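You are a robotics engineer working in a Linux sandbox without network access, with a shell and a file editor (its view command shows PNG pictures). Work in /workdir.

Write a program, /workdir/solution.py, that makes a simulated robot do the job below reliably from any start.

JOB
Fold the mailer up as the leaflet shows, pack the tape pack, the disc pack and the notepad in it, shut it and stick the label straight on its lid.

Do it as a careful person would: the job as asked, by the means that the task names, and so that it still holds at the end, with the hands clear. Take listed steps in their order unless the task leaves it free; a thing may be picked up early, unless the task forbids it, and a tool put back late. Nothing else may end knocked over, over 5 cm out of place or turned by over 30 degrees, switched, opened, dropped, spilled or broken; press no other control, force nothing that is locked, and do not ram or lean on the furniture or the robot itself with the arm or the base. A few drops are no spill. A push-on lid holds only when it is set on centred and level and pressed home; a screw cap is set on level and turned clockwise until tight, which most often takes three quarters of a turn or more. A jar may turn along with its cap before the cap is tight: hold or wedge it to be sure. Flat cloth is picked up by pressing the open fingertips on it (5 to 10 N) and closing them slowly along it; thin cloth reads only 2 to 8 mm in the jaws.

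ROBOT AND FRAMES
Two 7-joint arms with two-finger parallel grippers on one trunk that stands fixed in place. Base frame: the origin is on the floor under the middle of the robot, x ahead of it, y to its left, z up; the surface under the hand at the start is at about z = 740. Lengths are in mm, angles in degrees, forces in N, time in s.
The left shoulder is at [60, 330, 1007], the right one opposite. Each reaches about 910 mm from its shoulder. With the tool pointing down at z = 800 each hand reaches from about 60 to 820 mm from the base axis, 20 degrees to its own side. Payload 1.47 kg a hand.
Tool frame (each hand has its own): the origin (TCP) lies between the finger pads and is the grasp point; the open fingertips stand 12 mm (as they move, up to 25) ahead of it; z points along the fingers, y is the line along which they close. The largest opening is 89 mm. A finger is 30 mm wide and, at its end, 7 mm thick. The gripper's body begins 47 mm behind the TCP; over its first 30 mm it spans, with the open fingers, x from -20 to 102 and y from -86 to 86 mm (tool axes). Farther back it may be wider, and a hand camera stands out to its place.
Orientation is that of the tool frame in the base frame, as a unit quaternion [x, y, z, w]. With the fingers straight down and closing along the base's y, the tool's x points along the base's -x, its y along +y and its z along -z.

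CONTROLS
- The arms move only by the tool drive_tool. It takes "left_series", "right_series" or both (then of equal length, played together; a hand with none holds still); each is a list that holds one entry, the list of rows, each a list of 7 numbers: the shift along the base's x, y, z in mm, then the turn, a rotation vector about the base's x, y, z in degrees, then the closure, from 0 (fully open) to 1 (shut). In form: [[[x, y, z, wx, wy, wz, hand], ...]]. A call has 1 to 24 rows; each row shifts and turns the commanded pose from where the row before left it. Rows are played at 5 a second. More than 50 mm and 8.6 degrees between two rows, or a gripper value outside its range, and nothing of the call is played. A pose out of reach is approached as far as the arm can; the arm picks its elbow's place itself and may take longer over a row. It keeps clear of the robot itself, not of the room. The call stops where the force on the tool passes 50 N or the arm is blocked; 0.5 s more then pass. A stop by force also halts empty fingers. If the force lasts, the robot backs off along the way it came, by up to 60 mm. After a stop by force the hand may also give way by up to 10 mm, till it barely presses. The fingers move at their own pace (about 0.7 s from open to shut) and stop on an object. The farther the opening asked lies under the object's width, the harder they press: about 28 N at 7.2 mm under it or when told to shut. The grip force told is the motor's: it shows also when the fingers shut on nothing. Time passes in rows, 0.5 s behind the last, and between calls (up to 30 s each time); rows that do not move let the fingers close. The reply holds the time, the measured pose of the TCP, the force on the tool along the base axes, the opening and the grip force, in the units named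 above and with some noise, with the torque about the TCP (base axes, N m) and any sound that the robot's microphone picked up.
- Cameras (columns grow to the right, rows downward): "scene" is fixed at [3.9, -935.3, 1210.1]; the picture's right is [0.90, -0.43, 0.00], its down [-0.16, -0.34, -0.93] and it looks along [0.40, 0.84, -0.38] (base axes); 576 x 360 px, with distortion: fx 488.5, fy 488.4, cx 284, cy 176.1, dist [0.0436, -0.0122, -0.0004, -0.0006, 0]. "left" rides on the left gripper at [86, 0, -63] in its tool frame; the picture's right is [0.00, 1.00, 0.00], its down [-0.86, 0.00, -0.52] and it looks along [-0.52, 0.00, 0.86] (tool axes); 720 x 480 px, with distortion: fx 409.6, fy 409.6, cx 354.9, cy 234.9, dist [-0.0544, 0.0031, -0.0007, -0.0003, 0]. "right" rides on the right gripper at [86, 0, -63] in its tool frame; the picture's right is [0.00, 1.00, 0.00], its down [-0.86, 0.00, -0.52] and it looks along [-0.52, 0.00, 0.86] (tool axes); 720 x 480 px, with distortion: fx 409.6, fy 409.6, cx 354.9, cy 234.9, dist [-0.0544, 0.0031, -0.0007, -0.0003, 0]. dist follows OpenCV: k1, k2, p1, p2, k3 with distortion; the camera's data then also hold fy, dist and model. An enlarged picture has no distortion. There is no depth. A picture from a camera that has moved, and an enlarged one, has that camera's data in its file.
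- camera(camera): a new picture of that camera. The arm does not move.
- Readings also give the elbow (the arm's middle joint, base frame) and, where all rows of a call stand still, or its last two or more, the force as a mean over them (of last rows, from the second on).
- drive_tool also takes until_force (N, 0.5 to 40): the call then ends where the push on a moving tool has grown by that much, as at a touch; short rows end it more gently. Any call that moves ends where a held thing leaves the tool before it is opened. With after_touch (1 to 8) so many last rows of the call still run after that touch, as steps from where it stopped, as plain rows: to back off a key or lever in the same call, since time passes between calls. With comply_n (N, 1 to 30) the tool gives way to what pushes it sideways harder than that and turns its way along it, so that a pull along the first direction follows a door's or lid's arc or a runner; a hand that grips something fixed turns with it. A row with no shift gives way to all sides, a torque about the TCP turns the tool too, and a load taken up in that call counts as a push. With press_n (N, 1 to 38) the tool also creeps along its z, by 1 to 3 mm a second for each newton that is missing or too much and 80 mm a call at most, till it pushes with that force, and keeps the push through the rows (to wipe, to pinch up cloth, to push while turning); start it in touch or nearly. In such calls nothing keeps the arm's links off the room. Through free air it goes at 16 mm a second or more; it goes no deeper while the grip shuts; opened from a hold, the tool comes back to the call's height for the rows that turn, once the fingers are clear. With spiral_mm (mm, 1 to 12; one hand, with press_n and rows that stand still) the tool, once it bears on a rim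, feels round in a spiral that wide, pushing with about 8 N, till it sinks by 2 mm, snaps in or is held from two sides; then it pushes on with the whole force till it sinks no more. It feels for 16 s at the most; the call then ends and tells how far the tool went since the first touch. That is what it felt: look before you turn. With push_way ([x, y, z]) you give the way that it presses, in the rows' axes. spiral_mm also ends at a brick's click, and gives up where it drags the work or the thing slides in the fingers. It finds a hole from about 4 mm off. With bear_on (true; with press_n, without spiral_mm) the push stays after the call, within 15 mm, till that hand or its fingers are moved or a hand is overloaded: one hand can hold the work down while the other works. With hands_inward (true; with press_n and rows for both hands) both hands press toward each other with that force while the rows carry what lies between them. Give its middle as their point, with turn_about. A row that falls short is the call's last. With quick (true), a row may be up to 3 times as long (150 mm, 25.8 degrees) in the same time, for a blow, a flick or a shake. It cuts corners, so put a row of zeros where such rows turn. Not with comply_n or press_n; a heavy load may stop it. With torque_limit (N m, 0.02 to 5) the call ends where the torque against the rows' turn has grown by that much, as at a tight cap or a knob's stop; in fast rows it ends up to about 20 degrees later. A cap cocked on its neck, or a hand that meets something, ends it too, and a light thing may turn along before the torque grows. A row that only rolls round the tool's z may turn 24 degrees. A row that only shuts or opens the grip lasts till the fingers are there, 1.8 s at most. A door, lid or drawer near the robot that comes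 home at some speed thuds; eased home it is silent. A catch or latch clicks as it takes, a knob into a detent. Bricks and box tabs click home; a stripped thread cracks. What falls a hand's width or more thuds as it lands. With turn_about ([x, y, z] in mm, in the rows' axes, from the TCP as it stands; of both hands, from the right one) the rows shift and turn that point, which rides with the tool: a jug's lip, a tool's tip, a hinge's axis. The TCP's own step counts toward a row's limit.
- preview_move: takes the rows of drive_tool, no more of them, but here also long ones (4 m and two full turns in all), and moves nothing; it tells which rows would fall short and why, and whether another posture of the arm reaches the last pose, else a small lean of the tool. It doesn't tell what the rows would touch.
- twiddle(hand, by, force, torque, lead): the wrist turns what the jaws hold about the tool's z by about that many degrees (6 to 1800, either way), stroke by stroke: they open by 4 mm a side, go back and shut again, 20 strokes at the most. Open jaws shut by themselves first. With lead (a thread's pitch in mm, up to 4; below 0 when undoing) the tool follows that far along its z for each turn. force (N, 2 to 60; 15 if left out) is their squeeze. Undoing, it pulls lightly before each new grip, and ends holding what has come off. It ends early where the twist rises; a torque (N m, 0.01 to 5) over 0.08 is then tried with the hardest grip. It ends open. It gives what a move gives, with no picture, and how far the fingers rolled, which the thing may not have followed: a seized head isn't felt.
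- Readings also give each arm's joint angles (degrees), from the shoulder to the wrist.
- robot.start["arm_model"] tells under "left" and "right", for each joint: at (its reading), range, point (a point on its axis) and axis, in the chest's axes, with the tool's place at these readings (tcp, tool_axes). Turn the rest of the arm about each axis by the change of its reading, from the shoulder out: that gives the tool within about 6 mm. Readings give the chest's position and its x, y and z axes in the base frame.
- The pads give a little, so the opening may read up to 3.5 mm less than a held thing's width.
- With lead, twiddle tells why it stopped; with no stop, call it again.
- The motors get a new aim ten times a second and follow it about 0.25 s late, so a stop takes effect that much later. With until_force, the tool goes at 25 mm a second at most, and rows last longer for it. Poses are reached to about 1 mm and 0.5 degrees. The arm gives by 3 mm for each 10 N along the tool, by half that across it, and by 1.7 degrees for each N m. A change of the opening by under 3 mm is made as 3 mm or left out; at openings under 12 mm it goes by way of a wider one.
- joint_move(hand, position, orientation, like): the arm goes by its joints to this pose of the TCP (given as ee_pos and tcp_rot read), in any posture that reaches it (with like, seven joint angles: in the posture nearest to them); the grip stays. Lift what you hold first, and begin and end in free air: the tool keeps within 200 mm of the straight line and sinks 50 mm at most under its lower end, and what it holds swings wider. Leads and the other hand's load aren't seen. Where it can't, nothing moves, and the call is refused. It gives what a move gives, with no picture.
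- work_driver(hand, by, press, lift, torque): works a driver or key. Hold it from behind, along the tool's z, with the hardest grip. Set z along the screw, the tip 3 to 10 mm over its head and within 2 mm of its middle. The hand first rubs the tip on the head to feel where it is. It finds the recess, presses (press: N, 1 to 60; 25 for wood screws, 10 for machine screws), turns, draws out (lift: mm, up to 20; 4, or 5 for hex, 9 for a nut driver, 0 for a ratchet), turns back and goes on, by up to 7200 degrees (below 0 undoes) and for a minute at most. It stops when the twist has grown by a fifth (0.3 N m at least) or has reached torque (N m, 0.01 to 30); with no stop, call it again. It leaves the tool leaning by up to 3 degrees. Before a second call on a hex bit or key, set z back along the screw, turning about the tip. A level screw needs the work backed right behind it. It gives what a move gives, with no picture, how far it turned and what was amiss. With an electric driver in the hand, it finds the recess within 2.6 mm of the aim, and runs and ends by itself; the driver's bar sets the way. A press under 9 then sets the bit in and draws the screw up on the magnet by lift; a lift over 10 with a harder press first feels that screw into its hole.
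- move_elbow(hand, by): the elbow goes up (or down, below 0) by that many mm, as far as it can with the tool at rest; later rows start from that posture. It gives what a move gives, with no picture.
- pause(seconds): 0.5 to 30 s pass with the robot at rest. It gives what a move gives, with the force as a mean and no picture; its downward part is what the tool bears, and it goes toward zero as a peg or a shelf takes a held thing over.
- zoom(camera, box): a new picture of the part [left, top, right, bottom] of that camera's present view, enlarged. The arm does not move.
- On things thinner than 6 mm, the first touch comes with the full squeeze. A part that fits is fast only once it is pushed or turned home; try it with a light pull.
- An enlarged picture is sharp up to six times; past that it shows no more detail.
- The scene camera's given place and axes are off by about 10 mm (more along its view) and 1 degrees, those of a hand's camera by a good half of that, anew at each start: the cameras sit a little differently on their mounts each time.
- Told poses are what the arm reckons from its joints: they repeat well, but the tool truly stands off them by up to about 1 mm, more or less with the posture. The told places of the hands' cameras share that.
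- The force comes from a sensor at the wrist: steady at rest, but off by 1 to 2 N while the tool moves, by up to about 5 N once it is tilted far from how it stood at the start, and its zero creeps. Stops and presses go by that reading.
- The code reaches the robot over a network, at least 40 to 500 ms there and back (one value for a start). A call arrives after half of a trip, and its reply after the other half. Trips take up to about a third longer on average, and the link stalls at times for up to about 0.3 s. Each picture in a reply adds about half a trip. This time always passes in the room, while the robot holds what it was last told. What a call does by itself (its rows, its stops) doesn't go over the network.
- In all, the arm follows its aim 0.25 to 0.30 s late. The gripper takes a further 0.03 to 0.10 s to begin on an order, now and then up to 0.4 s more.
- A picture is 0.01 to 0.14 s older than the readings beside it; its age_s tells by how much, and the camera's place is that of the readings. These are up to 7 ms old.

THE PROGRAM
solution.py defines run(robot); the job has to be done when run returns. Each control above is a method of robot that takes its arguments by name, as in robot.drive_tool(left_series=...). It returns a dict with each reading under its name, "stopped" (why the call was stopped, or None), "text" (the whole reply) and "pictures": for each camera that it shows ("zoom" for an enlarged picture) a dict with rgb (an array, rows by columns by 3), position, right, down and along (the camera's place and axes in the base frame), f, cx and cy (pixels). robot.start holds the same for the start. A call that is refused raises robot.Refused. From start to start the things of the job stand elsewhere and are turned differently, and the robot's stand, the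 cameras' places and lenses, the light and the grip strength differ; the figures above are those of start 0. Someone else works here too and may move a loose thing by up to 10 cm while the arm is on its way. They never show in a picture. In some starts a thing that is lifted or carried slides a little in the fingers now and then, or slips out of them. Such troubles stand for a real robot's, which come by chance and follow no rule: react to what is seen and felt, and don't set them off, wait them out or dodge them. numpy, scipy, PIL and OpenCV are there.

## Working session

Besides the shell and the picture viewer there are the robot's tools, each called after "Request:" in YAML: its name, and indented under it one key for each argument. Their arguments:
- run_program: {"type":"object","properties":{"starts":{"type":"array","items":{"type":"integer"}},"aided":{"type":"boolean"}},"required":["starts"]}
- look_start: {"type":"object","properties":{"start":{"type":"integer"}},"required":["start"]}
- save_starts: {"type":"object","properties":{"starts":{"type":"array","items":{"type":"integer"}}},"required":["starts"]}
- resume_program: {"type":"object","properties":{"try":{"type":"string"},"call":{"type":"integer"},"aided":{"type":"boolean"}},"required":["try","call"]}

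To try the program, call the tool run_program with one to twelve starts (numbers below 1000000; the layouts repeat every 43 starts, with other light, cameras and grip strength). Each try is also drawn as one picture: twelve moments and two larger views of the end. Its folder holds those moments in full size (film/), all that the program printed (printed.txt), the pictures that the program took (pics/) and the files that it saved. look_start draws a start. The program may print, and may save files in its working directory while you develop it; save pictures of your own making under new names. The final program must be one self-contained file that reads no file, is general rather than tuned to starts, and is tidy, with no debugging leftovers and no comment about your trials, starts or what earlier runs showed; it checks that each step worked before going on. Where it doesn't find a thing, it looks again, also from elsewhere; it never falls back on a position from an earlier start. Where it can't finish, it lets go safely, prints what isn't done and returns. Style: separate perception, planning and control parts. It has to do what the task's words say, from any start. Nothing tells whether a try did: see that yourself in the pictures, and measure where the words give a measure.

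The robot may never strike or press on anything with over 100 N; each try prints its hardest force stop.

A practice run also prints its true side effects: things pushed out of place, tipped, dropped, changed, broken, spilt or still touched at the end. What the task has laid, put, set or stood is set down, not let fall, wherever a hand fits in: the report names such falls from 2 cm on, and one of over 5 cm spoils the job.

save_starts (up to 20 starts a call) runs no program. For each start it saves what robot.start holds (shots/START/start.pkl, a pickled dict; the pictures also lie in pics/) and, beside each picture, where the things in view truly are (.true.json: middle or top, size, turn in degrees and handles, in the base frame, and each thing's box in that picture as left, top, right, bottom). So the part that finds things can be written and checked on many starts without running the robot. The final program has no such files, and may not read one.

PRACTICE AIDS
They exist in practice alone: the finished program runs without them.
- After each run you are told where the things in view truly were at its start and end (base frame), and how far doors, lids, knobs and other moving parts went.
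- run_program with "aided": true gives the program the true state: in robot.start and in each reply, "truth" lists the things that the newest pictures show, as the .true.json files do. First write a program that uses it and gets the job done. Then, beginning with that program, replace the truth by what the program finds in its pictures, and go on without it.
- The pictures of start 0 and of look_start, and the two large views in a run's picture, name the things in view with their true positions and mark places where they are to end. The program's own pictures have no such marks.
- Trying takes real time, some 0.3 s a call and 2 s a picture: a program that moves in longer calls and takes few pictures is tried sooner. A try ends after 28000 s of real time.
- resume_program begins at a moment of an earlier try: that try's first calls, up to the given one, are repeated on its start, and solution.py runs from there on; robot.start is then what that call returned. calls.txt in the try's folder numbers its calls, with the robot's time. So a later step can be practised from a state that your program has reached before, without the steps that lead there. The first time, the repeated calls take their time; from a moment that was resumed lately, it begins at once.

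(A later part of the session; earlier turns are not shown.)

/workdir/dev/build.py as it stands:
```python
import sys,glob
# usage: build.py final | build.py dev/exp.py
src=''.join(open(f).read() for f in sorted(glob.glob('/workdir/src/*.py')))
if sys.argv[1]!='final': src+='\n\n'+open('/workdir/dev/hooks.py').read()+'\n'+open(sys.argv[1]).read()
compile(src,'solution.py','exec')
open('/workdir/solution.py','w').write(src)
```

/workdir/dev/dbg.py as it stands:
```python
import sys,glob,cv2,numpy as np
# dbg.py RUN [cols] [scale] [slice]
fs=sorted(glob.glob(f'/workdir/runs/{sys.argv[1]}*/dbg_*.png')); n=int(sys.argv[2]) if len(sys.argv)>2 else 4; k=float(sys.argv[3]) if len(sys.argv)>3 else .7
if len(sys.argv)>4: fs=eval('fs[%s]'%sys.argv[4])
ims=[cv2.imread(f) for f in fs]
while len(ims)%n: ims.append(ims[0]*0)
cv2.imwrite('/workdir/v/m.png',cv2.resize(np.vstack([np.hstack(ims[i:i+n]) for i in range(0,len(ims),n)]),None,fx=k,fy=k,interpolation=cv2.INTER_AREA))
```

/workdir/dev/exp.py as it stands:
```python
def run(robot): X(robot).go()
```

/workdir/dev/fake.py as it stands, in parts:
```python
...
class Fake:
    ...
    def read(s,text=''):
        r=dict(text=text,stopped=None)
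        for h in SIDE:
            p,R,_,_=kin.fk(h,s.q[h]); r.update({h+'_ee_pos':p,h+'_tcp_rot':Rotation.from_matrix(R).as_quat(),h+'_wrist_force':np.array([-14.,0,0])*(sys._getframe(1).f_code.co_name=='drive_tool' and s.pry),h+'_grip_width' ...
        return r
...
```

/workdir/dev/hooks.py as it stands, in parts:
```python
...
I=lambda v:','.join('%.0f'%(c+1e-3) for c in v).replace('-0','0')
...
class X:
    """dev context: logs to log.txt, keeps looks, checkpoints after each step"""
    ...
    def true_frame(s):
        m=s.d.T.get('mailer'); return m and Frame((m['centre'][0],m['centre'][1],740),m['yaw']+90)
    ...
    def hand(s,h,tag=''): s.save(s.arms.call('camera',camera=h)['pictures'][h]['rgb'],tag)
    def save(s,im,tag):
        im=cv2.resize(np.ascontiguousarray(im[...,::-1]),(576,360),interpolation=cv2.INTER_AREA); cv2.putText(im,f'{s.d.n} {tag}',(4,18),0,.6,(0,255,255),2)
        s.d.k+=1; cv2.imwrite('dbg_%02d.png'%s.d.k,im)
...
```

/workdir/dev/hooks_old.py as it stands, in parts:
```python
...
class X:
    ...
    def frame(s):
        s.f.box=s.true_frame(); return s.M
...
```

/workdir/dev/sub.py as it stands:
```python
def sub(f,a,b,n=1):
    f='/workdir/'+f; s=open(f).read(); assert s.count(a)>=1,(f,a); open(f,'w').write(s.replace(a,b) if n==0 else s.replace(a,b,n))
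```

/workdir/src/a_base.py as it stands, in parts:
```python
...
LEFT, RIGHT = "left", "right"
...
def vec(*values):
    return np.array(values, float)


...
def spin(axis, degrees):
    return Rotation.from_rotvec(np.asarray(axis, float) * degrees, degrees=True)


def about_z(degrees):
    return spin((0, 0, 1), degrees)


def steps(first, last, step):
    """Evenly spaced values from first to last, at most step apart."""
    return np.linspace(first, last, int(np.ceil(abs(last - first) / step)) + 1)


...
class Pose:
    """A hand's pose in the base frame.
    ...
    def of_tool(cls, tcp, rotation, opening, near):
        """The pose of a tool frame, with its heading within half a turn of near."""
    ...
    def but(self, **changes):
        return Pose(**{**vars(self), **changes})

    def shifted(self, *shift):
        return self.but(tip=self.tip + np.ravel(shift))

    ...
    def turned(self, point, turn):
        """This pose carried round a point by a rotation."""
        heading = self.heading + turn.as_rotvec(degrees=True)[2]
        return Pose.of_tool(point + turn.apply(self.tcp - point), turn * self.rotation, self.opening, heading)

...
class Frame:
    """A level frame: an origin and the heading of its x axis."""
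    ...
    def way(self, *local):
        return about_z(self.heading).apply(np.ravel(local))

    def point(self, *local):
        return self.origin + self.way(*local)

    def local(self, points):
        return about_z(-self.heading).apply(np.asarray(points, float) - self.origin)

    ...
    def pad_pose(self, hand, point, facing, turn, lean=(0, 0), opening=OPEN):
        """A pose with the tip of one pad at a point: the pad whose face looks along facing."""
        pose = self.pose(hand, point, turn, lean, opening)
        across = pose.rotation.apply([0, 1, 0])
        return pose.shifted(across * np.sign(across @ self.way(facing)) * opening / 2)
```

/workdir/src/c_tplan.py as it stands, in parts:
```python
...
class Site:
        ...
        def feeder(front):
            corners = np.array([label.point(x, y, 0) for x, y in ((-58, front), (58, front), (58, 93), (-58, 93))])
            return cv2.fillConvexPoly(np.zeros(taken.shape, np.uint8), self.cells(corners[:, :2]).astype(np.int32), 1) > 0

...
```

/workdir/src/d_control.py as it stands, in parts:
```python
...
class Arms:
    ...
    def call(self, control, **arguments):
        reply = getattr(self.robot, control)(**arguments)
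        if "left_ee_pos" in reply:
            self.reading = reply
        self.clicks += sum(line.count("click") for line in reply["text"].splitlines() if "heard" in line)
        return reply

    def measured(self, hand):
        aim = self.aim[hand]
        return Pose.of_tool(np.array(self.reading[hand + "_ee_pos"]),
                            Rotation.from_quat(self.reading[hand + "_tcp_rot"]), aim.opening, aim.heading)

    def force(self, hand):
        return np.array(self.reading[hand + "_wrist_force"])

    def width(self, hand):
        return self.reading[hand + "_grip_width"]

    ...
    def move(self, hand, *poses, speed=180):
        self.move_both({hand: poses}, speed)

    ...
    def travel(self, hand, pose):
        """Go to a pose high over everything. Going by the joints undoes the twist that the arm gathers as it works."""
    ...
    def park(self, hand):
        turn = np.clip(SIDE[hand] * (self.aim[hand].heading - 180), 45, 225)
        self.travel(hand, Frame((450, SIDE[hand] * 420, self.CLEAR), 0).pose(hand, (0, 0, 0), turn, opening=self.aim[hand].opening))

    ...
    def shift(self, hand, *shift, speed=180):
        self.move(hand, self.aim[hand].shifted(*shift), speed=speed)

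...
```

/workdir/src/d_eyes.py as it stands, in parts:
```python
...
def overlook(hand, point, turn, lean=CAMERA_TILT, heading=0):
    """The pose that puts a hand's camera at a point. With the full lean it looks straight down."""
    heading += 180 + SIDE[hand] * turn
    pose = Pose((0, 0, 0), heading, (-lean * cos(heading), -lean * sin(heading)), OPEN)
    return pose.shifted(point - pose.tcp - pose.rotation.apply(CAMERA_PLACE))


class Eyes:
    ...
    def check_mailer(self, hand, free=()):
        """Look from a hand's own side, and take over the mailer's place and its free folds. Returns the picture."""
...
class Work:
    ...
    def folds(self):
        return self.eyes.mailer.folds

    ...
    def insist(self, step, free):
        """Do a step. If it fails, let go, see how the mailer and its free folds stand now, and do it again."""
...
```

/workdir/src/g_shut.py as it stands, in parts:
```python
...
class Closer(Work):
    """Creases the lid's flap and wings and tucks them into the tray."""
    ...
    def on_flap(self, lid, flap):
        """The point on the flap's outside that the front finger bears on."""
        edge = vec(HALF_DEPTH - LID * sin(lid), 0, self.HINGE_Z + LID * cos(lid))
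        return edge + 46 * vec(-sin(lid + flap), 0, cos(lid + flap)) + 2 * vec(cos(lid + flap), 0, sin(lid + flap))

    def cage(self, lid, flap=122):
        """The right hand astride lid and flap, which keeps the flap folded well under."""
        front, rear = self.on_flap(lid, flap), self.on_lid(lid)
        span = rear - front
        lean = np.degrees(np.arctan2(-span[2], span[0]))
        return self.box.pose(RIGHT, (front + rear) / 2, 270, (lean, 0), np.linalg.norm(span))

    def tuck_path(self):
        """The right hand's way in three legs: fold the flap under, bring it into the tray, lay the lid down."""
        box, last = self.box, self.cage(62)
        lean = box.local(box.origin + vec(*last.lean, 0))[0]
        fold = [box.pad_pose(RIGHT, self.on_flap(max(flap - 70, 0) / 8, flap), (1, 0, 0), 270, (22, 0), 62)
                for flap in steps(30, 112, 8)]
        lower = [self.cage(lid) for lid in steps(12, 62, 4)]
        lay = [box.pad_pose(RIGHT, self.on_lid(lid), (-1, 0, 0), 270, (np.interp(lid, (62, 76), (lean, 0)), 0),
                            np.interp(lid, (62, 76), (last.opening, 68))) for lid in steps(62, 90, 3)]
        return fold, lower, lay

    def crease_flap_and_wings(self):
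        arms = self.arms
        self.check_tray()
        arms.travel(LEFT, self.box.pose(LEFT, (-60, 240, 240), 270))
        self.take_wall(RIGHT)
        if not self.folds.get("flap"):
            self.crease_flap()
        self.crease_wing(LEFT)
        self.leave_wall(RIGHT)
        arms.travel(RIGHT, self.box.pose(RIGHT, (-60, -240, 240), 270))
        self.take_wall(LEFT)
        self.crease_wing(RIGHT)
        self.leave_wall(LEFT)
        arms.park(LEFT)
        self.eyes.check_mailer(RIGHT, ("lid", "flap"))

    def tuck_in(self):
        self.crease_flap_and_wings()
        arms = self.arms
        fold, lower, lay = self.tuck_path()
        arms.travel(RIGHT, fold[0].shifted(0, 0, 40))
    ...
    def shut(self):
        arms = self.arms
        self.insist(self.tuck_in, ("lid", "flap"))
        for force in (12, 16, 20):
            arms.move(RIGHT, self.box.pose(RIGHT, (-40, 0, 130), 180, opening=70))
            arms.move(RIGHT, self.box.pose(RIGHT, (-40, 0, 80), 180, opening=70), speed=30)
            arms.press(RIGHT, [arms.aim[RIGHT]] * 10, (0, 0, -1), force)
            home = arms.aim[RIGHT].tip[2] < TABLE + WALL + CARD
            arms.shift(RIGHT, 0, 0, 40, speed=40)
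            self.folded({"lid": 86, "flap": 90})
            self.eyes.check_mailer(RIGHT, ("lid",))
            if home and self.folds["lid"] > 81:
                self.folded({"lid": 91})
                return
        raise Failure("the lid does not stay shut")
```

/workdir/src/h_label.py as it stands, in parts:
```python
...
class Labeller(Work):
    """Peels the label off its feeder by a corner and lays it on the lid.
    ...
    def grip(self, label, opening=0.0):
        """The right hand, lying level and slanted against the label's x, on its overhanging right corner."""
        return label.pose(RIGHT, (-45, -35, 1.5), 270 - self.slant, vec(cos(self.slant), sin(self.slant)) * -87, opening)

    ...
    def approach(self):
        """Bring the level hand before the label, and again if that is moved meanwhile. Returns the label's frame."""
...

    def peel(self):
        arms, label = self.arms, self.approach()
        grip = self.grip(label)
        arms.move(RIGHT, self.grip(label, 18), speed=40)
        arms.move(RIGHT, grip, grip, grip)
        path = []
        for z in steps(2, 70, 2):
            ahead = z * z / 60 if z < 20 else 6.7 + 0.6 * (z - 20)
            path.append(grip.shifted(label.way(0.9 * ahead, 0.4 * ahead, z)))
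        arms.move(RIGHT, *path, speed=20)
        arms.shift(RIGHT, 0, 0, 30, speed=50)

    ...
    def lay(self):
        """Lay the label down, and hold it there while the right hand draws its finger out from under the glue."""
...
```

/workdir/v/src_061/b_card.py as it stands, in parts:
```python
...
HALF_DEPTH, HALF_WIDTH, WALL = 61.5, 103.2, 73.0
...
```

Request:
resume_program:
  try: "071_start106"
  call: 333
  aided: true

```text
start 106: the program crashed; ended at 752 s after 23 calls; force stops 0; side effects: none; picture: runs/075_start106/film.png
truly, at the start (base frame, mm): mailer middle [407.0, -138.0, 741.0], turned -62.0 degrees; tape pack middle [318.0, 242.0, 756.0], turned -89.0 degrees; mailer inside top [410.0, -136.0, 743.0], turned -62.0 degrees; disc pack middle [418.0, 239.0, 756.0], turned -96.0 degrees; notepad middle [518.0, 236.0, 756.0], turned -87.0 degrees; label middle [434.0, -459.0, 815.0], turned -83.0 degrees; goods board middle [418.0, 239.0, 744.0], turned -92.0 degrees; mailer left lid wing middle [522.0, 59.0, 741.0], turned to 0.0 degrees (shut 90.0, open 0.0); mailer left back ear middle [431.0, 20.0, 741.0], turned to 0.0 degrees (shut 90.0, open 0.0); mailer left inner wall middle [303.0, 55.0, 741.0], turned to 0.0 degrees (shut 90.0, open 0.0); mailer right front ear middle [382.0, -296.0, 741.0], turned to -0.0 degrees (shut 90.0, open 0.0); mailer left wall top middle [322.0, 20.0, 741.0], turned to 0.0 degrees (shut 90.0, open 0.0); mailer right outer wall middle [473.0, -261.0, 741.0], turned to 0.0 degrees (shut 90.0, open 0.0); mailer front wall middle [321.0, -184.0, 741.0], turned to 0.0 degrees (shut 90.0, open 0.0); mailer right wall top middle [492.0, -296.0, 741.0], turned to 0.0 degrees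 (shut 90.0, open 0.0); mailer left outer wall middle [340.0, -15.0, 741.0], turned to 0.0 degrees (shut 90.0, open 0.0)
truly, at the end (base frame, mm): label middle [434.0, -458.0, 815.0], turned -84.0 degrees; mailer lid middle [467.0, -71.0, 812.0], turned to 91.5 degrees (shut 90.0, open 0.0); mailer right wall top middle [468.0, -171.0, 814.0], turned to 90.9 degrees (shut 90.0, open 0.0); mailer right lid wing middle [469.0, -162.0, 785.0], turned to 92.9 degrees (shut 90.0, open 0.0); mailer front wall middle [405.0, -72.0, 778.0], turned to 89.3 degrees (shut 90.0, open 0.0); mailer tuck flap middle [408.0, -72.0, 777.0], turned to 88.1 degrees (shut 90.0, open 0.0); mailer right inner wall middle [468.0, -167.0, 778.0], turned to 88.5 degrees (shut 90.0, open 0.0); mailer right outer wall middle [468.0, -175.0, 778.0], turned to 89.6 degrees (shut 90.0, open 0.0); mailer back wall middle [528.0, -70.0, 778.0], turned to 90.7 degrees (shut 90.0, open 0.0); mailer left wall top middle [466.0, 29.0, 814.0], turned to 91.1 degrees (shut 90.0, open 0.0); mailer left lid wing middle [467.0, 20.0, 785.0], turned to 92.5 degrees (shut 90.0, open 0.0); mailer left inner wall middle [466.0, 25.0, 778.0], turned to 88.4 degrees (shut 90.0, open 0.0); mailer left outer wall middle [466.0, 32.0, 778.0], turned to 89.6 degrees (shut 90.0, open 0.0); label feeder middle [471.0, -454.0, 777.0], turned -84.0 degrees; goods board middle [417.0, 240.0, 744.0], turned -91.0 degrees
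truly, parts that move: mailer left lid wing turns from 90 (shut) to 0 (open) degrees: 0 at the start, 0 to 92.5 on the way, 92.5 at the end; mailer left back ear turns from 90 (shut) to 0 (open) degrees: 0 at the start, 0 to 0 on the way, 0 at the end; mailer left inner wall turns from 90 (shut) to 0 (open) degrees: 0 at the start, 0 to 88.4 on the way, 88.4 at the end; mailer right front ear turns from 90 (shut) to 0 (open) degrees: -0 at the start, -0 to -0 on the way, -0 at the end; mailer left wall top turns from 90 (shut) to 0 (open) degrees: 0 at the start, 0 to 91.1 on the way, 91.1 at the end; mailer right outer wall turns from 90 (shut) to 0 (open) degrees: 0 at the start, 0 to 89.6 on the way, 89.6 at the end; mailer front wall turns from 90 (shut) to 0 (open) degrees: 0 at the start, 0 to 89.3 on the way, 89.3 at the end; mailer right wall top turns from 90 (shut) to 0 (open) degrees: 0 at the start, 0 to 90.9 on the way, 90.9 at the end
[ WARN:0@57.028] global loadsave.cpp:1063 imwrite_ Unsupported depth image for selected encoder is fallbacked to CV_8U.
(-45, -12) 0 0:-2,0,1/22.4 6:-2,4,-8/22.4 12:-7,4,-5/22.4 18:-7,3,-1/22.4 24:-4,0,2/22.4 32:1,2,3/22.4 40:4,9,1/22.4 50:8,14,-7/0.0 60:7,14,-7/0.0 80:8,14,-7/0.0 None 0 [814.0, 816.0] 0.0
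Traceback (most recent call last):
  File "solution.py", line 1903, in run
    aim=Frame(goal.origin,goal.heading-(s.heading-flat.heading)); aim=Frame(aim.point(-flat.local(s.origin)),aim.heading); L.fetch=lambda:aim
                                        ^^^^^^^^^
AttributeError: 'NoneType' object has no attribute 'heading'
```

```bash
cd /workdir; cat > dev/exp_a.py <<'E'
Q=open('/workdir/v/par.txt').read().strip().split('\n'); open('/workdir/v/par.txt','w').write('\n'.join(Q[1:]+Q[:1]))
ZS,=eval(Q[0])
def run(robot):
    x=X(robot,resume=('071_start106','8')); a=x.arms; e=x.eyes; L=Labeller(a,e,x.site); T=x.d.T['label']; label=Frame(T['centre'],T['yaw']+90)
    a.aim[RIGHT]=grip=Pose.of_tool(np.array(a.reading['right_ee_pos']),Rotation.from_quat(a.reading['right_tcp_rot']),0,L.grip(label).heading); f0=a.force(RIGHT)
    def show(t):
        x.save(a.call('zoom',camera='right',box=[250,170,530,345])['pictures']['zoom']['rgb'],t); T=x.d.T['label']; print(t,I(about_z(-label.heading).apply(a.force(RIGHT)-f0)),a.width(RIGHT),T['tilt'],T['foot_top_z'],end=' | ')
    def at(z):
        ahead=z*z/60 if z<20 else 6.7+0.6*(z-20)
        return grip.shifted(label.way(.9*ahead,.4*ahead,z))
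    show('0')
    for z0,z1 in zip(ZS,ZS[1:]):
        a.move(RIGHT,*[at(z) for z in steps(z0,z1,2)[1:]],speed=20); show(str(z1))
E
printf '%s\n' "[0,48,70,100]," "[0,4,8,12,18,26,36,48]," > v/par.txt; python3 dev/build.py dev/exp_a.py
```

```text
(no output)
```

Request:
resume_program:
  try: "071_start106"
  call: 343
  aided: true

```text
start 106: the program ran to its end; ended at 735 s after 7 calls; force stops 0; side effects: parcel label is still touched; picture: runs/076_start106/film.png
truly, at the start (base frame, mm): mailer middle [407.0, -138.0, 741.0], turned -62.0 degrees; tape pack middle [318.0, 242.0, 756.0], turned -89.0 degrees; mailer inside top [410.0, -136.0, 743.0], turned -62.0 degrees; disc pack middle [418.0, 239.0, 756.0], turned -96.0 degrees; notepad middle [518.0, 236.0, 756.0], turned -87.0 degrees; label middle [434.0, -459.0, 815.0], turned -83.0 degrees; goods board middle [418.0, 239.0, 744.0], turned -92.0 degrees; mailer left lid wing middle [522.0, 59.0, 741.0], turned to 0.0 degrees (shut 90.0, open 0.0); mailer left back ear middle [431.0, 20.0, 741.0], turned to 0.0 degrees (shut 90.0, open 0.0); mailer left inner wall middle [303.0, 55.0, 741.0], turned to 0.0 degrees (shut 90.0, open 0.0); mailer right front ear middle [382.0, -296.0, 741.0], turned to -0.0 degrees (shut 90.0, open 0.0); mailer left wall top middle [322.0, 20.0, 741.0], turned to 0.0 degrees (shut 90.0, open 0.0); mailer right outer wall middle [473.0, -261.0, 741.0], turned to 0.0 degrees (shut 90.0, open 0.0); mailer front wall middle [321.0, -184.0, 741.0], turned to 0.0 degrees (shut 90.0, open 0.0); mailer right wall top middle [492.0, -296.0, 741.0], turned to 0.0 degrees (shut 90.0, open 0.0); mailer left outer wall middle [340.0, -15.0,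 741.0], turned to 0.0 degrees (shut 90.0, open 0.0)
truly, at the end (base frame, mm): mailer middle [467.0, -71.0, 741.0], turned -89.0 degrees; label middle [477.0, -440.0, 885.0], turned -77.0 degrees; label feeder middle [470.0, -454.0, 777.0], turned -84.0 degrees; cream t-shirt middle [606.0, 499.0, 775.0], its own corners (two of the hem, then the upper outer ends) [[574.0, 487.0, 753.0], [600.0, 481.0, 746.0], [664.0, 413.0, 746.0], [578.0, 599.0, 747.0]], the middle of its top edge [649.0, 516.0, 747.0], 21% lying open; mailer right wall top middle [468.0, -171.0, 814.0], turned to 90.9 degrees (shut 90.0, open 0.0); mailer right outer wall middle [468.0, -175.0, 778.0], turned to 89.6 degrees (shut 90.0, open 0.0); plywood tub middle [605.0, 500.0, 780.0], turned -90.0 degrees; goods board middle [417.0, 240.0, 744.0], turned -91.0 degrees; mailer lid middle [467.0, -71.0, 812.0], turned to 91.5 degrees (shut 90.0, open 0.0)
truly, parts that move: mailer left lid wing turns from 90 (shut) to 0 (open) degrees: 0 at the start, 0 to 0 on the way, 0 at the end; mailer left back ear turns from 90 (shut) to 0 (open) degrees: 0 at the start, 0 to 0 on the way, 0 at the end; mailer left inner wall turns from 90 (shut) to 0 (open) degrees: 0 at the start, 0 to 88.4 on the way, 88.4 at the end; mailer right front ear turns from 90 (shut) to 0 (open) degrees: -0 at the start, -0 to -0 on the way, -0 at the end; mailer left wall top turns from 90 (shut) to 0 (open) degrees: 0 at the start, 0 to 91.1 on the way, 91.1 at the end; mailer right outer wall turns from 90 (shut) to 0 (open) degrees: 0 at the start, 0 to 89.6 on the way, 89.6 at the end; mailer front wall turns from 90 (shut) to 0 (open) degrees: 0 at the start, 0 to 89.3 on the way, 89.3 at the end; mailer right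 wall top turns from 90 (shut) to 0 (open) degrees: 0 at the start, 0 to 90.9 on the way, 90.9 at the end
0 0,0,0 0.3 0 [814.0, 818.0] | 48 2,2,-1 1.1 27 [815.0, 866.0] | 70 2,2,0 1.1 35 [822.0, 888.0] | 100 2,2,0 1.1 36 [851.0, 918.0] |
```

Request:
resume_program:
  try: "071_start106"
  call: 343
  aided: true

```text
start 106: the program ran to its end; ended at 734 s after 15 calls; force stops 0; side effects: parcel label is still touched; picture: runs/077_start106/film.png
truly, at the start (base frame, mm): mailer middle [407.0, -138.0, 741.0], turned -62.0 degrees; tape pack middle [318.0, 242.0, 756.0], turned -89.0 degrees; mailer inside top [410.0, -136.0, 743.0], turned -62.0 degrees; disc pack middle [418.0, 239.0, 756.0], turned -96.0 degrees; notepad middle [518.0, 236.0, 756.0], turned -87.0 degrees; label middle [434.0, -459.0, 815.0], turned -83.0 degrees; goods board middle [418.0, 239.0, 744.0], turned -92.0 degrees; mailer left lid wing middle [522.0, 59.0, 741.0], turned to 0.0 degrees (shut 90.0, open 0.0); mailer left back ear middle [431.0, 20.0, 741.0], turned to 0.0 degrees (shut 90.0, open 0.0); mailer left inner wall middle [303.0, 55.0, 741.0], turned to 0.0 degrees (shut 90.0, open 0.0); mailer right front ear middle [382.0, -296.0, 741.0], turned to -0.0 degrees (shut 90.0, open 0.0); mailer left wall top middle [322.0, 20.0, 741.0], turned to 0.0 degrees (shut 90.0, open 0.0); mailer right outer wall middle [473.0, -261.0, 741.0], turned to 0.0 degrees (shut 90.0, open 0.0); mailer front wall middle [321.0, -184.0, 741.0], turned to 0.0 degrees (shut 90.0, open 0.0); mailer right wall top middle [492.0, -296.0, 741.0], turned to 0.0 degrees (shut 90.0, open 0.0); mailer left outer wall middle [340.0, -15.0, 741.0], turned to 0.0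 degrees (shut 90.0, open 0.0)
truly, at the end (base frame, mm): label middle [452.0, -451.0, 840.0], turned -80.0 degrees; label feeder middle [472.0, -454.0, 777.0], turned -83.0 degrees; cream t-shirt middle [606.0, 499.0, 775.0], its own corners (two of the hem, then the upper outer ends) [[574.0, 487.0, 753.0], [600.0, 481.0, 746.0], [664.0, 413.0, 746.0], [578.0, 599.0, 747.0]], the middle of its top edge [649.0, 516.0, 747.0], 21% lying open; mailer right wall top middle [468.0, -171.0, 814.0], turned to 90.9 degrees (shut 90.0, open 0.0); mailer right outer wall middle [468.0, -175.0, 778.0], turned to 89.6 degrees (shut 90.0, open 0.0); plywood tub middle [605.0, 500.0, 780.0], turned -90.0 degrees; goods board middle [417.0, 240.0, 744.0], turned -91.0 degrees
truly, parts that move: mailer left lid wing turns from 90 (shut) to 0 (open) degrees: 0 at the start, 0 to 0 on the way, 0 at the end; mailer left back ear turns from 90 (shut) to 0 (open) degrees: 0 at the start, 0 to 0 on the way, 0 at the end; mailer left inner wall turns from 90 (shut) to 0 (open) degrees: 0 at the start, 0 to 0 on the way, 0 at the end; mailer right front ear turns from 90 (shut) to 0 (open) degrees: -0 at the start, -0 to -0 on the way, -0 at the end; mailer left wall top turns from 90 (shut) to 0 (open) degrees: 0 at the start, 0 to 0 on the way, 0 at the end; mailer right outer wall turns from 90 (shut) to 0 (open) degrees: 0 at the start, 0 to 89.6 on the way, 89.6 at the end; mailer front wall turns from 90 (shut) to 0 (open) degrees: 0 at the start, 0 to 0 on the way, 0 at the end; mailer right wall top turns from 90 (shut) to 0 (open) degrees: 0 at the start, 0 to 90.9 on the way, 90.9 at the end
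0 0,0,0 0.3 0 [814.0, 818.0] | 4 0,0,-6 0.8 0 [814.0, 820.0] | 8 -2,1,-8 1.1 0 [815.0, 823.0] | 12 -1,1,-9 1.9 2 [816.0, 828.0] | 18 -1,-1,-9 2.7 3 [817.0, 834.0] | 26 -2,-2,-8 4.1 5 [819.0, 843.0] | 36 2,2,0 0.8 21 [815.0, 854.0] | 48 2,2,-1 0.8 27 [815.0, 866.0] |
```

```bash
cd /workdir; python3 dev/dbg.py '07[67]' 4 .8
```

```text
(no output)
```

View /workdir/v/m.png

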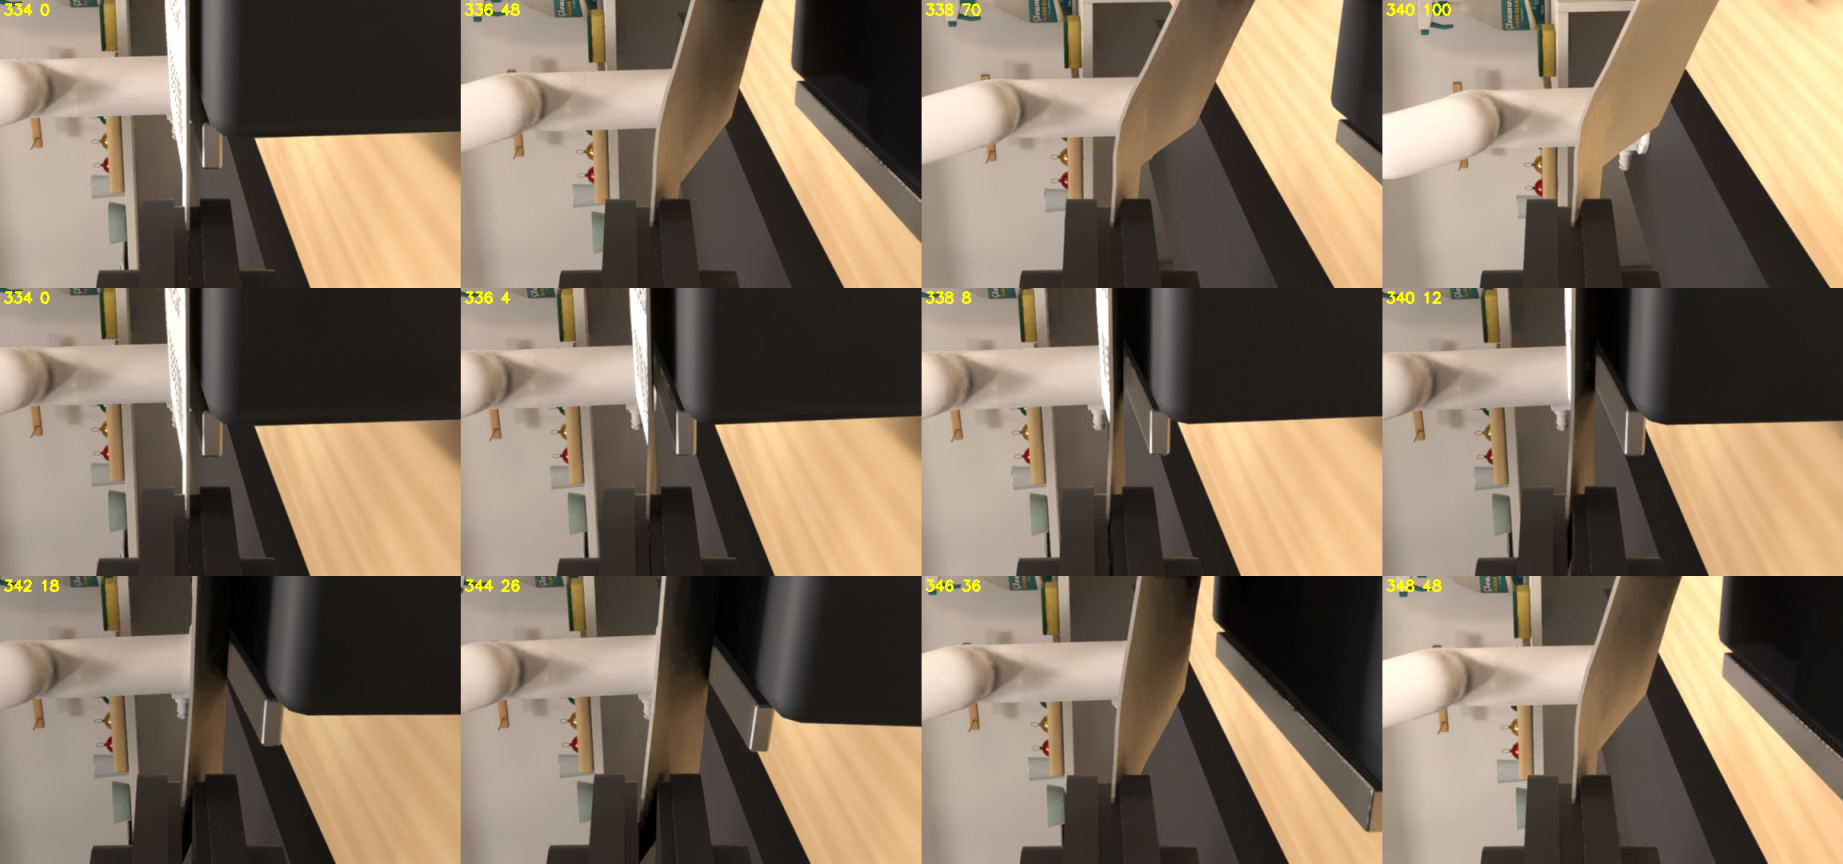

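```bash
cd /workdir
cat > dev/exp_a.py <<'E'
Q=open('/workdir/v/par.txt').read().strip().split('\n'); open('/workdir/v/par.txt','w').write('\n'.join(Q[1:]+Q[:1]))
TRY=eval(Q[0])
def run(robot):
    x=X(robot,resume=('071_start106','8')); a=x.arms; e=x.eyes; L=Labeller(a,e,x.site); T=x.d.T['label']; label=Frame(T['centre'],T['yaw']+90)
    a.aim[RIGHT]=grip=Pose.of_tool(np.array(a.reading['right_ee_pos']),Rotation.from_quat(a.reading['right_tcp_rot']),0,L.grip(label).heading); f0=a.force(RIGHT)
    F=lambda:about_z(-label.heading).apply(a.force(RIGHT)-f0)
    def show(t): print(t,I(F()),a.width(RIGHT),end=' | ')
    pivot=label.point(-31,-40,1.5)
    for kind,v in TRY:
        if kind=='tilt': a.move(RIGHT,*[grip.turned(pivot,spin(label.way(-.7,.7,0),t)) for t in steps(0,v,3)[1:]],speed=20)
        if kind=='quick': a.move(RIGHT,grip.shifted(0,0,v),speed=200)
        if kind=='shift': a.move(RIGHT,grip.shifted(label.way(*v)),speed=10)
        if kind=='twist': a.move(RIGHT,*[grip.turned(pivot,about_z(t)) for t in steps(0,v,3)[1:]],speed=20)
        show(f'{kind}{v}'); a.move(RIGHT,grip,speed=20); show('back'); a.move(RIGHT,grip.shifted(0,0,4),speed=10); show('probe'); print()
        if F()[2]>-3: break
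        a.move(RIGHT,grip,speed=20)
    def at(z):
        ahead=z*z/60 if z<20 else 6.7+0.6*(z-20)
        return grip.shifted(label.way(.9*ahead,.4*ahead,z))
    for z0,z1 in((4,12),(12,26),(26,70)): a.move(RIGHT,*[at(z) for z in steps(z0,z1,2)[1:]],speed=20); show(z1)
    a.shift(RIGHT,0,0,30); x.hand(RIGHT); T=x.d.T['label']; print(T['tilt'],T['foot_top_z'])
E
printf '%s\n' "[('tilt',6),('tilt',12),('tilt',-6),('quick',6),('quick',10),('twist',5),('twist',-5)]" "[('quick',6),('quick',10),('shift',(-3,-3,2)),('shift',(3,3,3)),('twist',5),('twist',-5)]" > v/par.txt; python3 dev/build.py dev/exp_a.py
```

```text
(no output)
```

Request:
resume_program:
  try: "071_start106"
  call: 343
  aided: true

```text
start 106: the program ran to its end; ended at 735 s after 8 calls; force stops 0; side effects: parcel label is still touched; picture: runs/078_start106/film.png
truly, at the start (base frame, mm): mailer middle [407.0, -138.0, 741.0], turned -62.0 degrees; tape pack middle [318.0, 242.0, 756.0], turned -89.0 degrees; mailer inside top [410.0, -136.0, 743.0], turned -62.0 degrees; disc pack middle [418.0, 239.0, 756.0], turned -96.0 degrees; notepad middle [518.0, 236.0, 756.0], turned -87.0 degrees; label middle [434.0, -459.0, 815.0], turned -83.0 degrees; goods board middle [418.0, 239.0, 744.0], turned -92.0 degrees; mailer left lid wing middle [522.0, 59.0, 741.0], turned to 0.0 degrees (shut 90.0, open 0.0); mailer left back ear middle [431.0, 20.0, 741.0], turned to 0.0 degrees (shut 90.0, open 0.0); mailer left inner wall middle [303.0, 55.0, 741.0], turned to 0.0 degrees (shut 90.0, open 0.0); mailer right front ear middle [382.0, -296.0, 741.0], turned to -0.0 degrees (shut 90.0, open 0.0); mailer left wall top middle [322.0, 20.0, 741.0], turned to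 0.0 degrees (shut 90.0, open 0.0); mailer right outer wall middle [473.0, -261.0, 741.0], turned to 0.0 degrees (shut 90.0, open 0.0); mailer front wall middle [321.0, -184.0, 741.0], turned to 0.0 degrees (shut 90.0, open 0.0); mailer right wall top middle [492.0, -296.0, 741.0], turned to 0.0 degrees (shut 90.0, open 0.0); mailer left outer wall middle [340.0, -15.0, 741.0], turned to 0.0 degrees (shut 90.0, open 0.0)
truly, at the end (base frame, mm): mailer middle [467.0, -71.0, 741.0], turned -89.0 degrees; label middle [461.0, -444.0, 901.0], turned -79.0 degrees; label feeder middle [471.0, -455.0, 777.0], turned -83.0 degrees; cream t-shirt middle [606.0, 499.0, 775.0], its own corners (two of the hem, then the upper outer ends) [[574.0, 487.0, 753.0], [600.0, 481.0, 746.0], [664.0, 413.0, 746.0], [578.0, 599.0, 747.0]], the middle of its top edge [649.0, 516.0, 747.0], 21% lying open; mailer right wall top middle [468.0, -171.0, 814.0], turned to 90.9 degrees (shut 90.0, open 0.0); plywood tub middle [605.0, 500.0, 780.0], turned -90.0 degrees; mailer right outer wall middle [468.0, -175.0, 778.0], turned to 89.6 degrees (shut 90.0, open 0.0); goods board middle [417.0, 240.0, 744.0], turned -91.0 degrees
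truly, parts that move: mailer left lid wing turns from 90 (shut) to 0 (open) degrees: 0 at the start, 0 to 0 on the way, 0 at the end; mailer left back ear turns from 90 (shut) to 0 (open) degrees: 0 at the start, 0 to 0 on the way, 0 at the end; mailer left inner wall turns from 90 (shut) to 0 (open) degrees: 0 at the start, 0 to 0 on the way, 0 at the end; mailer right front ear turns from 90 (shut) to 0 (open) degrees: -0 at the start, -0 to -0 on the way, -0 at the end; mailer left wall top turns from 90 (shut) to 0 (open) degrees: 0 at the start, 0 to 0 on the way, 0 at the end; mailer right outer wall turns from 90 (shut) to 0 (open) degrees: 0 at the start, 0 to 89.6 on the way, 89.6 at the end; mailer front wall turns from 90 (shut) to 0 (open) degrees: 0 at the start, 0 to 0 on the way, 0 at the end; mailer right wall top turns from 90 (shut) to 0 (open) degrees: 0 at the start, 0 to 90.9 on the way, 90.9 at the end
tilt6 0,0,3 0.8 | back -1,0,0 0.3 | probe -1,0,0 0.3 | 
12 2,2,0 0.3 | 26 2,2,0 0.3 | 70 2,2,-1 0.3 | 29 [872.0, 928.0]
```

Request:
resume_program:
  try: "071_start106"
  call: 343
  aided: true

```text
start 106: the program ran to its end; ended at 735 s after 8 calls; force stops 0; side effects: parcel label is still touched; picture: runs/079_start106/film.png
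truly, at the start (base frame, mm): mailer middle [407.0, -138.0, 741.0], turned -62.0 degrees; tape pack middle [318.0, 242.0, 756.0], turned -89.0 degrees; mailer inside top [410.0, -136.0, 743.0], turned -62.0 degrees; disc pack middle [418.0, 239.0, 756.0], turned -96.0 degrees; notepad middle [518.0, 236.0, 756.0], turned -87.0 degrees; label middle [434.0, -459.0, 815.0], turned -83.0 degrees; goods board middle [418.0, 239.0, 744.0], turned -92.0 degrees; mailer left lid wing middle [522.0, 59.0, 741.0], turned to 0.0 degrees (shut 90.0, open 0.0); mailer left back ear middle [431.0, 20.0, 741.0], turned to 0.0 degrees (shut 90.0, open 0.0); mailer left inner wall middle [303.0, 55.0, 741.0], turned to 0.0 degrees (shut 90.0, open 0.0); mailer right front ear middle [382.0, -296.0, 741.0], turned to -0.0 degrees (shut 90.0, open 0.0); mailer left wall top middle [322.0, 20.0, 741.0], turned to 0.0 degrees (shut 90.0, open 0.0); mailer right outer wall middle [473.0, -261.0, 741.0], turned to 0.0 degrees (shut 90.0, open 0.0); mailer front wall middle [321.0, -184.0, 741.0], turned to 0.0 degrees (shut 90.0, open 0.0); mailer right wall top middle [492.0, -296.0, 741.0], turned to 0.0 degrees (shut 90.0, open 0.0); mailer left outer wall middle [340.0, -15.0, 741.0], turned to 0.0 degrees (shut 90.0, open 0.0)
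truly, at the end (base frame, mm): mailer middle [467.0, -71.0, 741.0], turned -89.0 degrees; label middle [461.0, -443.0, 901.0], turned -79.0 degrees; label feeder middle [471.0, -455.0, 777.0], turned -83.0 degrees; cream t-shirt middle [606.0, 499.0, 775.0], its own corners (two of the hem, then the upper outer ends) [[574.0, 487.0, 753.0], [600.0, 481.0, 746.0], [664.0, 413.0, 746.0], [578.0, 599.0, 747.0]], the middle of its top edge [649.0, 516.0, 747.0], 21% lying open; mailer right wall top middle [468.0, -171.0, 814.0], turned to 90.9 degrees (shut 90.0, open 0.0); plywood tub middle [605.0, 500.0, 780.0], turned -90.0 degrees; mailer right outer wall middle [468.0, -175.0, 778.0], turned to 89.6 degrees (shut 90.0, open 0.0); goods board middle [417.0, 240.0, 744.0], turned -91.0 degrees
truly, parts that move: mailer left lid wing turns from 90 (shut) to 0 (open) degrees: 0 at the start, 0 to 0 on the way, 0 at the end; mailer left back ear turns from 90 (shut) to 0 (open) degrees: 0 at the start, 0 to 0 on the way, 0 at the end; mailer left inner wall turns from 90 (shut) to 0 (open) degrees: 0 at the start, 0 to 0 on the way, 0 at the end; mailer right front ear turns from 90 (shut) to 0 (open) degrees: -0 at the start, -0 to -0 on the way, -0 at the end; mailer left wall top turns from 90 (shut) to 0 (open) degrees: 0 at the start, 0 to 0 on the way, 0 at the end; mailer right outer wall turns from 90 (shut) to 0 (open) degrees: 0 at the start, 0 to 89.6 on the way, 89.6 at the end; mailer front wall turns from 90 (shut) to 0 (open) degrees: 0 at the start, 0 to 0 on the way, 0 at the end; mailer right wall top turns from 90 (shut) to 0 (open) degrees: 0 at the start, 0 to 90.9 on the way, 90.9 at the end
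quick6 0,1,-8 1.1 | back 0,1,0 0.3 | probe 2,2,0 0.3 | 
12 2,2,0 0.3 | 26 2,1,0 0.3 | 70 2,2,0 0.3 | 29 [872.0, 928.0]
```

```bash
cd /workdir
python3 - <<'E'
exec(open('dev/sub.py').read())
sub('src/h_label.py','''    def peel(self):
        arms, label = self.arms, self.approach()
        grip = self.grip(label)
        arms.move(RIGHT, self.grip(label, 18), speed=40)
        arms.move(RIGHT, grip, grip, grip)
        path = []
        for z in steps(2, 70, 2):
''','''    def loosen(self, label):
        """Curl the gripped corner up until it lifts freely. A straight pull would sooner tip the feeder."""
        arms, grip = self.arms, self.grip(label)
        fulcrum, axis = label.point(-31, -40, 1.5), label.way(-0.7, 0.7, 0)
        for curl in (8, 14, 20):
            arms.move(RIGHT, *[grip.turned(fulcrum, spin(axis, angle)) for angle in steps(0, curl, 3)], speed=20)
            arms.move(RIGHT, grip, speed=20)
            resting = arms.force(RIGHT)
            arms.move(RIGHT, grip.shifted(0, 0, 4), speed=10)
            if (resting - arms.force(RIGHT))[2] < 3:
                return

    def peel(self):
        arms, label = self.arms, self.approach()
        grip = self.grip(label)
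        arms.move(RIGHT, self.grip(label, 18), speed=40)
        arms.move(RIGHT, grip, grip, grip)
        self.loosen(label)
        path = []
        for z in steps(6, 70, 2):
''')
sub('src/g_shut.py','''    def tuck_path(self):
        """The right hand's way in three legs: fold the flap under, bring it into the tray, lay the lid down."""
        box, last = self.box, self.cage(62)
        lean = box.local(box.origin + vec(*last.lean, 0))[0]
        fold = [box.pad_pose(RIGHT, self.on_flap(max(flap - 70, 0) / 8, flap), (1, 0, 0), 270, (22, 0), 62)
                for flap in steps(30, 112, 8)]
        lower = [self.cage(lid) for lid in steps(12, 62, 4)]
''','''    def tuck_path(self):
        """The right hand's way in three legs: fold the flap under, bring it into the tray, lay the lid down."""
        box, last, first = self.box, self.cage(62), np.clip(self.folds["lid"], 0, 45)
        lean = box.local(box.origin + vec(*last.lean, 0))[0]
        fold = [box.pad_pose(RIGHT, self.on_flap(max(flap - 70, 0) / 8, flap), (1, 0, 0), 270, (22, 0), 62)
                .turned(box.point(HALF_DEPTH, 0, self.HINGE_Z), spin(box.way(0, -1, 0), first)) for flap in steps(30, 112, 8)]
        lower = [self.cage(lid) for lid in steps(first + 12, 62, 4)]
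''')
sub('src/g_shut.py','''        arms.park(LEFT)
        self.eyes.check_mailer(RIGHT, ("lid", "flap"))

    def tuck_in(self):
        self.crease_flap_and_wings()
        arms = self.arms
''','''        arms.park(LEFT)

    def tuck_in(self):
        arms = self.arms
        self.eyes.check_mailer(RIGHT, ("lid", "flap"))
''')
sub('src/g_shut.py','''        self.insist(self.tuck_in, ("lid", "flap"))
''','''        for step in (self.crease_flap_and_wings, self.tuck_in):
            self.insist(step, ("lid", "flap"))
''')
E
cat > dev/exp_a.py <<'E'
def run(robot):
    x=X(robot,resume=('071_start101','7')); a=x.arms; e=x.eyes; C=Closer(a,e,x.site); print([l for l in robot.start['text'].split('\n') if not l.startswith(('left','chest'))])
    e.mailer.folds.update({'lid':0,'flap':50,'left wing':93,'right wing':93})
    w=a.width(RIGHT); R=Pose.of_tool(np.array(a.reading['right_ee_pos']),Rotation.from_quat(a.reading['right_tcp_rot']),w,-90); a.aim[RIGHT]=R
    a.aim[LEFT]=a.aim[LEFT].but(opening=a.width(LEFT)); a.aim[LEFT]=a.measured(LEFT)
    lid=min(range(10,63),key=lambda l:abs(C.cage(l).tip[2]-R.tip[2])); c=C.cage(lid); print('lid',lid,'off',R.tip-c.tip,R.heading-c.heading,R.lean,c.lean,w,c.opening)
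    e.mailer.frame=Frame(e.mailer.frame.origin+(R.tip-c.tip)*(1,1,0),e.mailer.frame.heading+R.heading-c.heading)
    a.travel(LEFT,overlook(LEFT,C.box.point(-10,270,230),270,-15,C.box.heading))
    def show(t):
        x.hand(LEFT,t); T=x.d.T; print(t,I(a.force(RIGHT)),a.width(RIGHT),[T['mailer '+n]['now'] for n in('lid','tuck flap','left lid wing')],I(C.box.local(x.true_frame().origin)))
    show('stop'); fold,lower,lay=C.tuck_path()
    for l in steps(lid,62,8)[1:]: a.move(RIGHT,C.cage(l),speed=50); show('cage%.0f'%l)
    for k in (3,6,9,11): a.move(RIGHT,*lay[max(k-3,0):k],speed=50); show('lay%d'%k)
    a.move(RIGHT,a.aim[RIGHT].shifted(0,0,50).but(opening=80),speed=60); show('up')
E
python3 dev/build.py dev/exp_a.py
```

```text
(no output)
```

Request:
resume_program:
  try: "070_start101"
  call: 330
  aided: true

```text
start 101: the program ran to its end; ended at 764 s after 21 calls; force stops 0; side effects: parcel flap is still touched; picture: runs/080_start101/film.png
truly, at the start (base frame, mm): mailer middle [517.0, -209.0, 741.0], turned -68.0 degrees; tape pack middle [390.0, 183.0, 756.0], turned -84.0 degrees; mailer inside top [520.0, -208.0, 743.0], turned -68.0 degrees; disc pack middle [490.0, 188.0, 756.0], turned -91.0 degrees; notepad middle [590.0, 193.0, 756.0], turned -82.0 degrees; label middle [453.0, -561.0, 815.0], turned -113.0 degrees; mailer front wall middle [426.0, -245.0, 741.0], turned to 0.0 degrees (shut 90.0, open 0.0); mailer right front ear middle [473.0, -364.0, 741.0], turned to -0.0 degrees (shut 90.0, open 0.0); mailer right outer wall middle [568.0, -340.0, 741.0], turned to 0.0 degrees (shut 90.0, open 0.0); mailer left front ear middle [380.0, -126.0, 741.0], turned to -0.0 degrees (shut 90.0, open 0.0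); mailer back wall middle [608.0, -173.0, 741.0], turned to -0.0 degrees (shut 90.0, open 0.0); mailer right wall top middle [583.0, -377.0, 741.0], turned to 0.0 degrees (shut 90.0, open 0.0); mailer left outer wall middle [465.0, -79.0, 741.0], turned to 0.0 degrees (shut 90.0, open 0.0); mailer right back ear middle [653.0, -293.0, 741.0], turned to 0.0 degrees (shut 90.0, open 0.0); mailer left inner wall middle [436.0, -5.0, 741.0], turned to 0.0 degrees (shut 90.0, open 0.0); mailer right inner wall middle [597.0, -413.0, 741.0], turned to 0.0 degrees (shut 90.0, open 0.0)
truly, at the end (base frame, mm): mailer middle [454.0, -133.0, 741.0], turned -90.0 degrees; tape pack middle [444.0, -134.0, 784.0], turned -90.0 degrees; disc pack middle [463.0, -134.0, 768.0], turned 180.0 degrees; label middle [453.0, -561.0, 815.0], turned -113.0 degrees; mailer tuck flap middle [413.0, -133.0, 879.0], turned to 96.8 degrees (shut 90.0, open 0.0); mailer lid middle [474.0, -132.0, 859.0], turned to 40.7 degrees (shut 90.0, open 0.0); mailer left lid wing middle [454.0, -42.0, 841.0], turned to 92.3 degrees (shut 90.0, open 0.0); mailer front wall middle [392.0, -133.0, 778.0], turned to 89.5 degrees (shut 90.0, open 0.0); mailer left wall top middle [454.0, -32.0, 815.0], turned to 89.4 degrees (shut 90.0, open 0.0); mailer right wall top middle [454.0, -233.0, 815.0], turned to 90.1 degrees (shut 90.0, open 0.0); mailer back wall middle [515.0, -132.0, 778.0], turned to 91.0 degrees (shut 90.0, open 0.0); mailer right inner wall middle [454.0, -229.0, 779.0], turned to 89.3 degrees (shut 90.0, open 0.0); mailer left outer wall middle [454.0, -29.0, 778.0], turned to 89.6 degrees (shut 90.0, open 0.0); mailer right front ear middle [420.0, -233.0, 777.0], turned to 89.5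 degrees (shut 90.0, open 0.0); goods board middle [490.0, 188.0, 744.0], turned -87.0 degrees
truly, parts that move: mailer front wall turns from 90 (shut) to 0 (open) degrees: 0 at the start, 0 to 150.1 on the way, 89.5 at the end; mailer right front ear turns from 90 (shut) to 0 (open) degrees: -0 at the start, -35.5 to 145 on the way, 89.5 at the end; mailer right outer wall turns from 90 (shut) to 0 (open) degrees: 0 at the start, 0 to 90 on the way, 89.6 at the end; mailer left front ear turns from 90 (shut) to 0 (open) degrees: -0 at the start, -35.5 to 143.9 on the way, 89.5 at the end; mailer back wall turns from 90 (shut) to 0 (open) degrees: -0 at the start, -0 to 143.7 on the way, 91 at the end; mailer right wall top turns from 90 (shut) to 0 (open) degrees: 0 at the start, 0 to 97.9 on the way, 90.1 at the end; mailer left outer wall turns from 90 (shut) to 0 (open) degrees: 0 at the start, 0 to 90.3 on the way, 89.6 at the end; mailer right back ear turns from 90 (shut) to 0 (open) degrees: 0 at the start, -4.9 to 150.7 on the way, 89.6 at the end
['time: 737.8', 'right_ee_pos: [474.9, -129.5, 888.8]', 'right_tcp_rot: [0.709, -0.704, -0.032, 0.032]', 'right_wrist_force: [0.8, 0.0, 3.1]', 'right_torque: [0.02, 0.04, 0.01]', 'right_grip_width: 58.5', 'right_grasp_force: 2.1', 'right_joint angles: [15.1, 7.2, 10.1, 121.0, 1.1, 56.7, 114.2]', 'right_elbow: [143.1, -298.1, 1291.1]', "right joints allow a turn about the tool's z of: [60.0, -290.0]", 'stopped in row 9 (right hand): the held thing left the tool; the commanded pose is now the measured one']
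lid 35 off [-1.1  2.7  0.4] 0.23093308419868208 [5.2 0. ] [8.1 0. ] 58.5 57.58417012050482
stop 0,0,4 58.5 [17.8, 129.8, 92.3] -12,-3,0
cage42 3,-1,6 58.8 [19.3, 130.4, 92.3] -16,-3,0
cage48 3,-2,7 59.3 [23.5, 130.5, 92.3] -18,-3,0
cage55 0,-1,10 59.3 [30.6, 130.6, 92.3] -18,-3,0
cage62 -2,-1,13 59.5 [37.9, 130.2, 92.3] -17,-2,0
lay3 -1,-3,21 65.3 [34.6, 125.2, 92.3] -17,-2,0
lay6 1,1,10 68.9 [57.4, 123.2, 92.3] -17,-2,0
lay9 -3,-2,18 72.0 [59.4, 122.8, 92.3] -17,-2,0
lay11 -1,-2,21 74.9 [61.9, 122.0, 92.3] -17,-2,0
up 0,0,2 80.1 [40.7, 96.8, 92.3] -17,-3,0
```

```bash
cd /workdir; python3 dev/dbg.py '080' 4 .8
```

```text
(no output)
```

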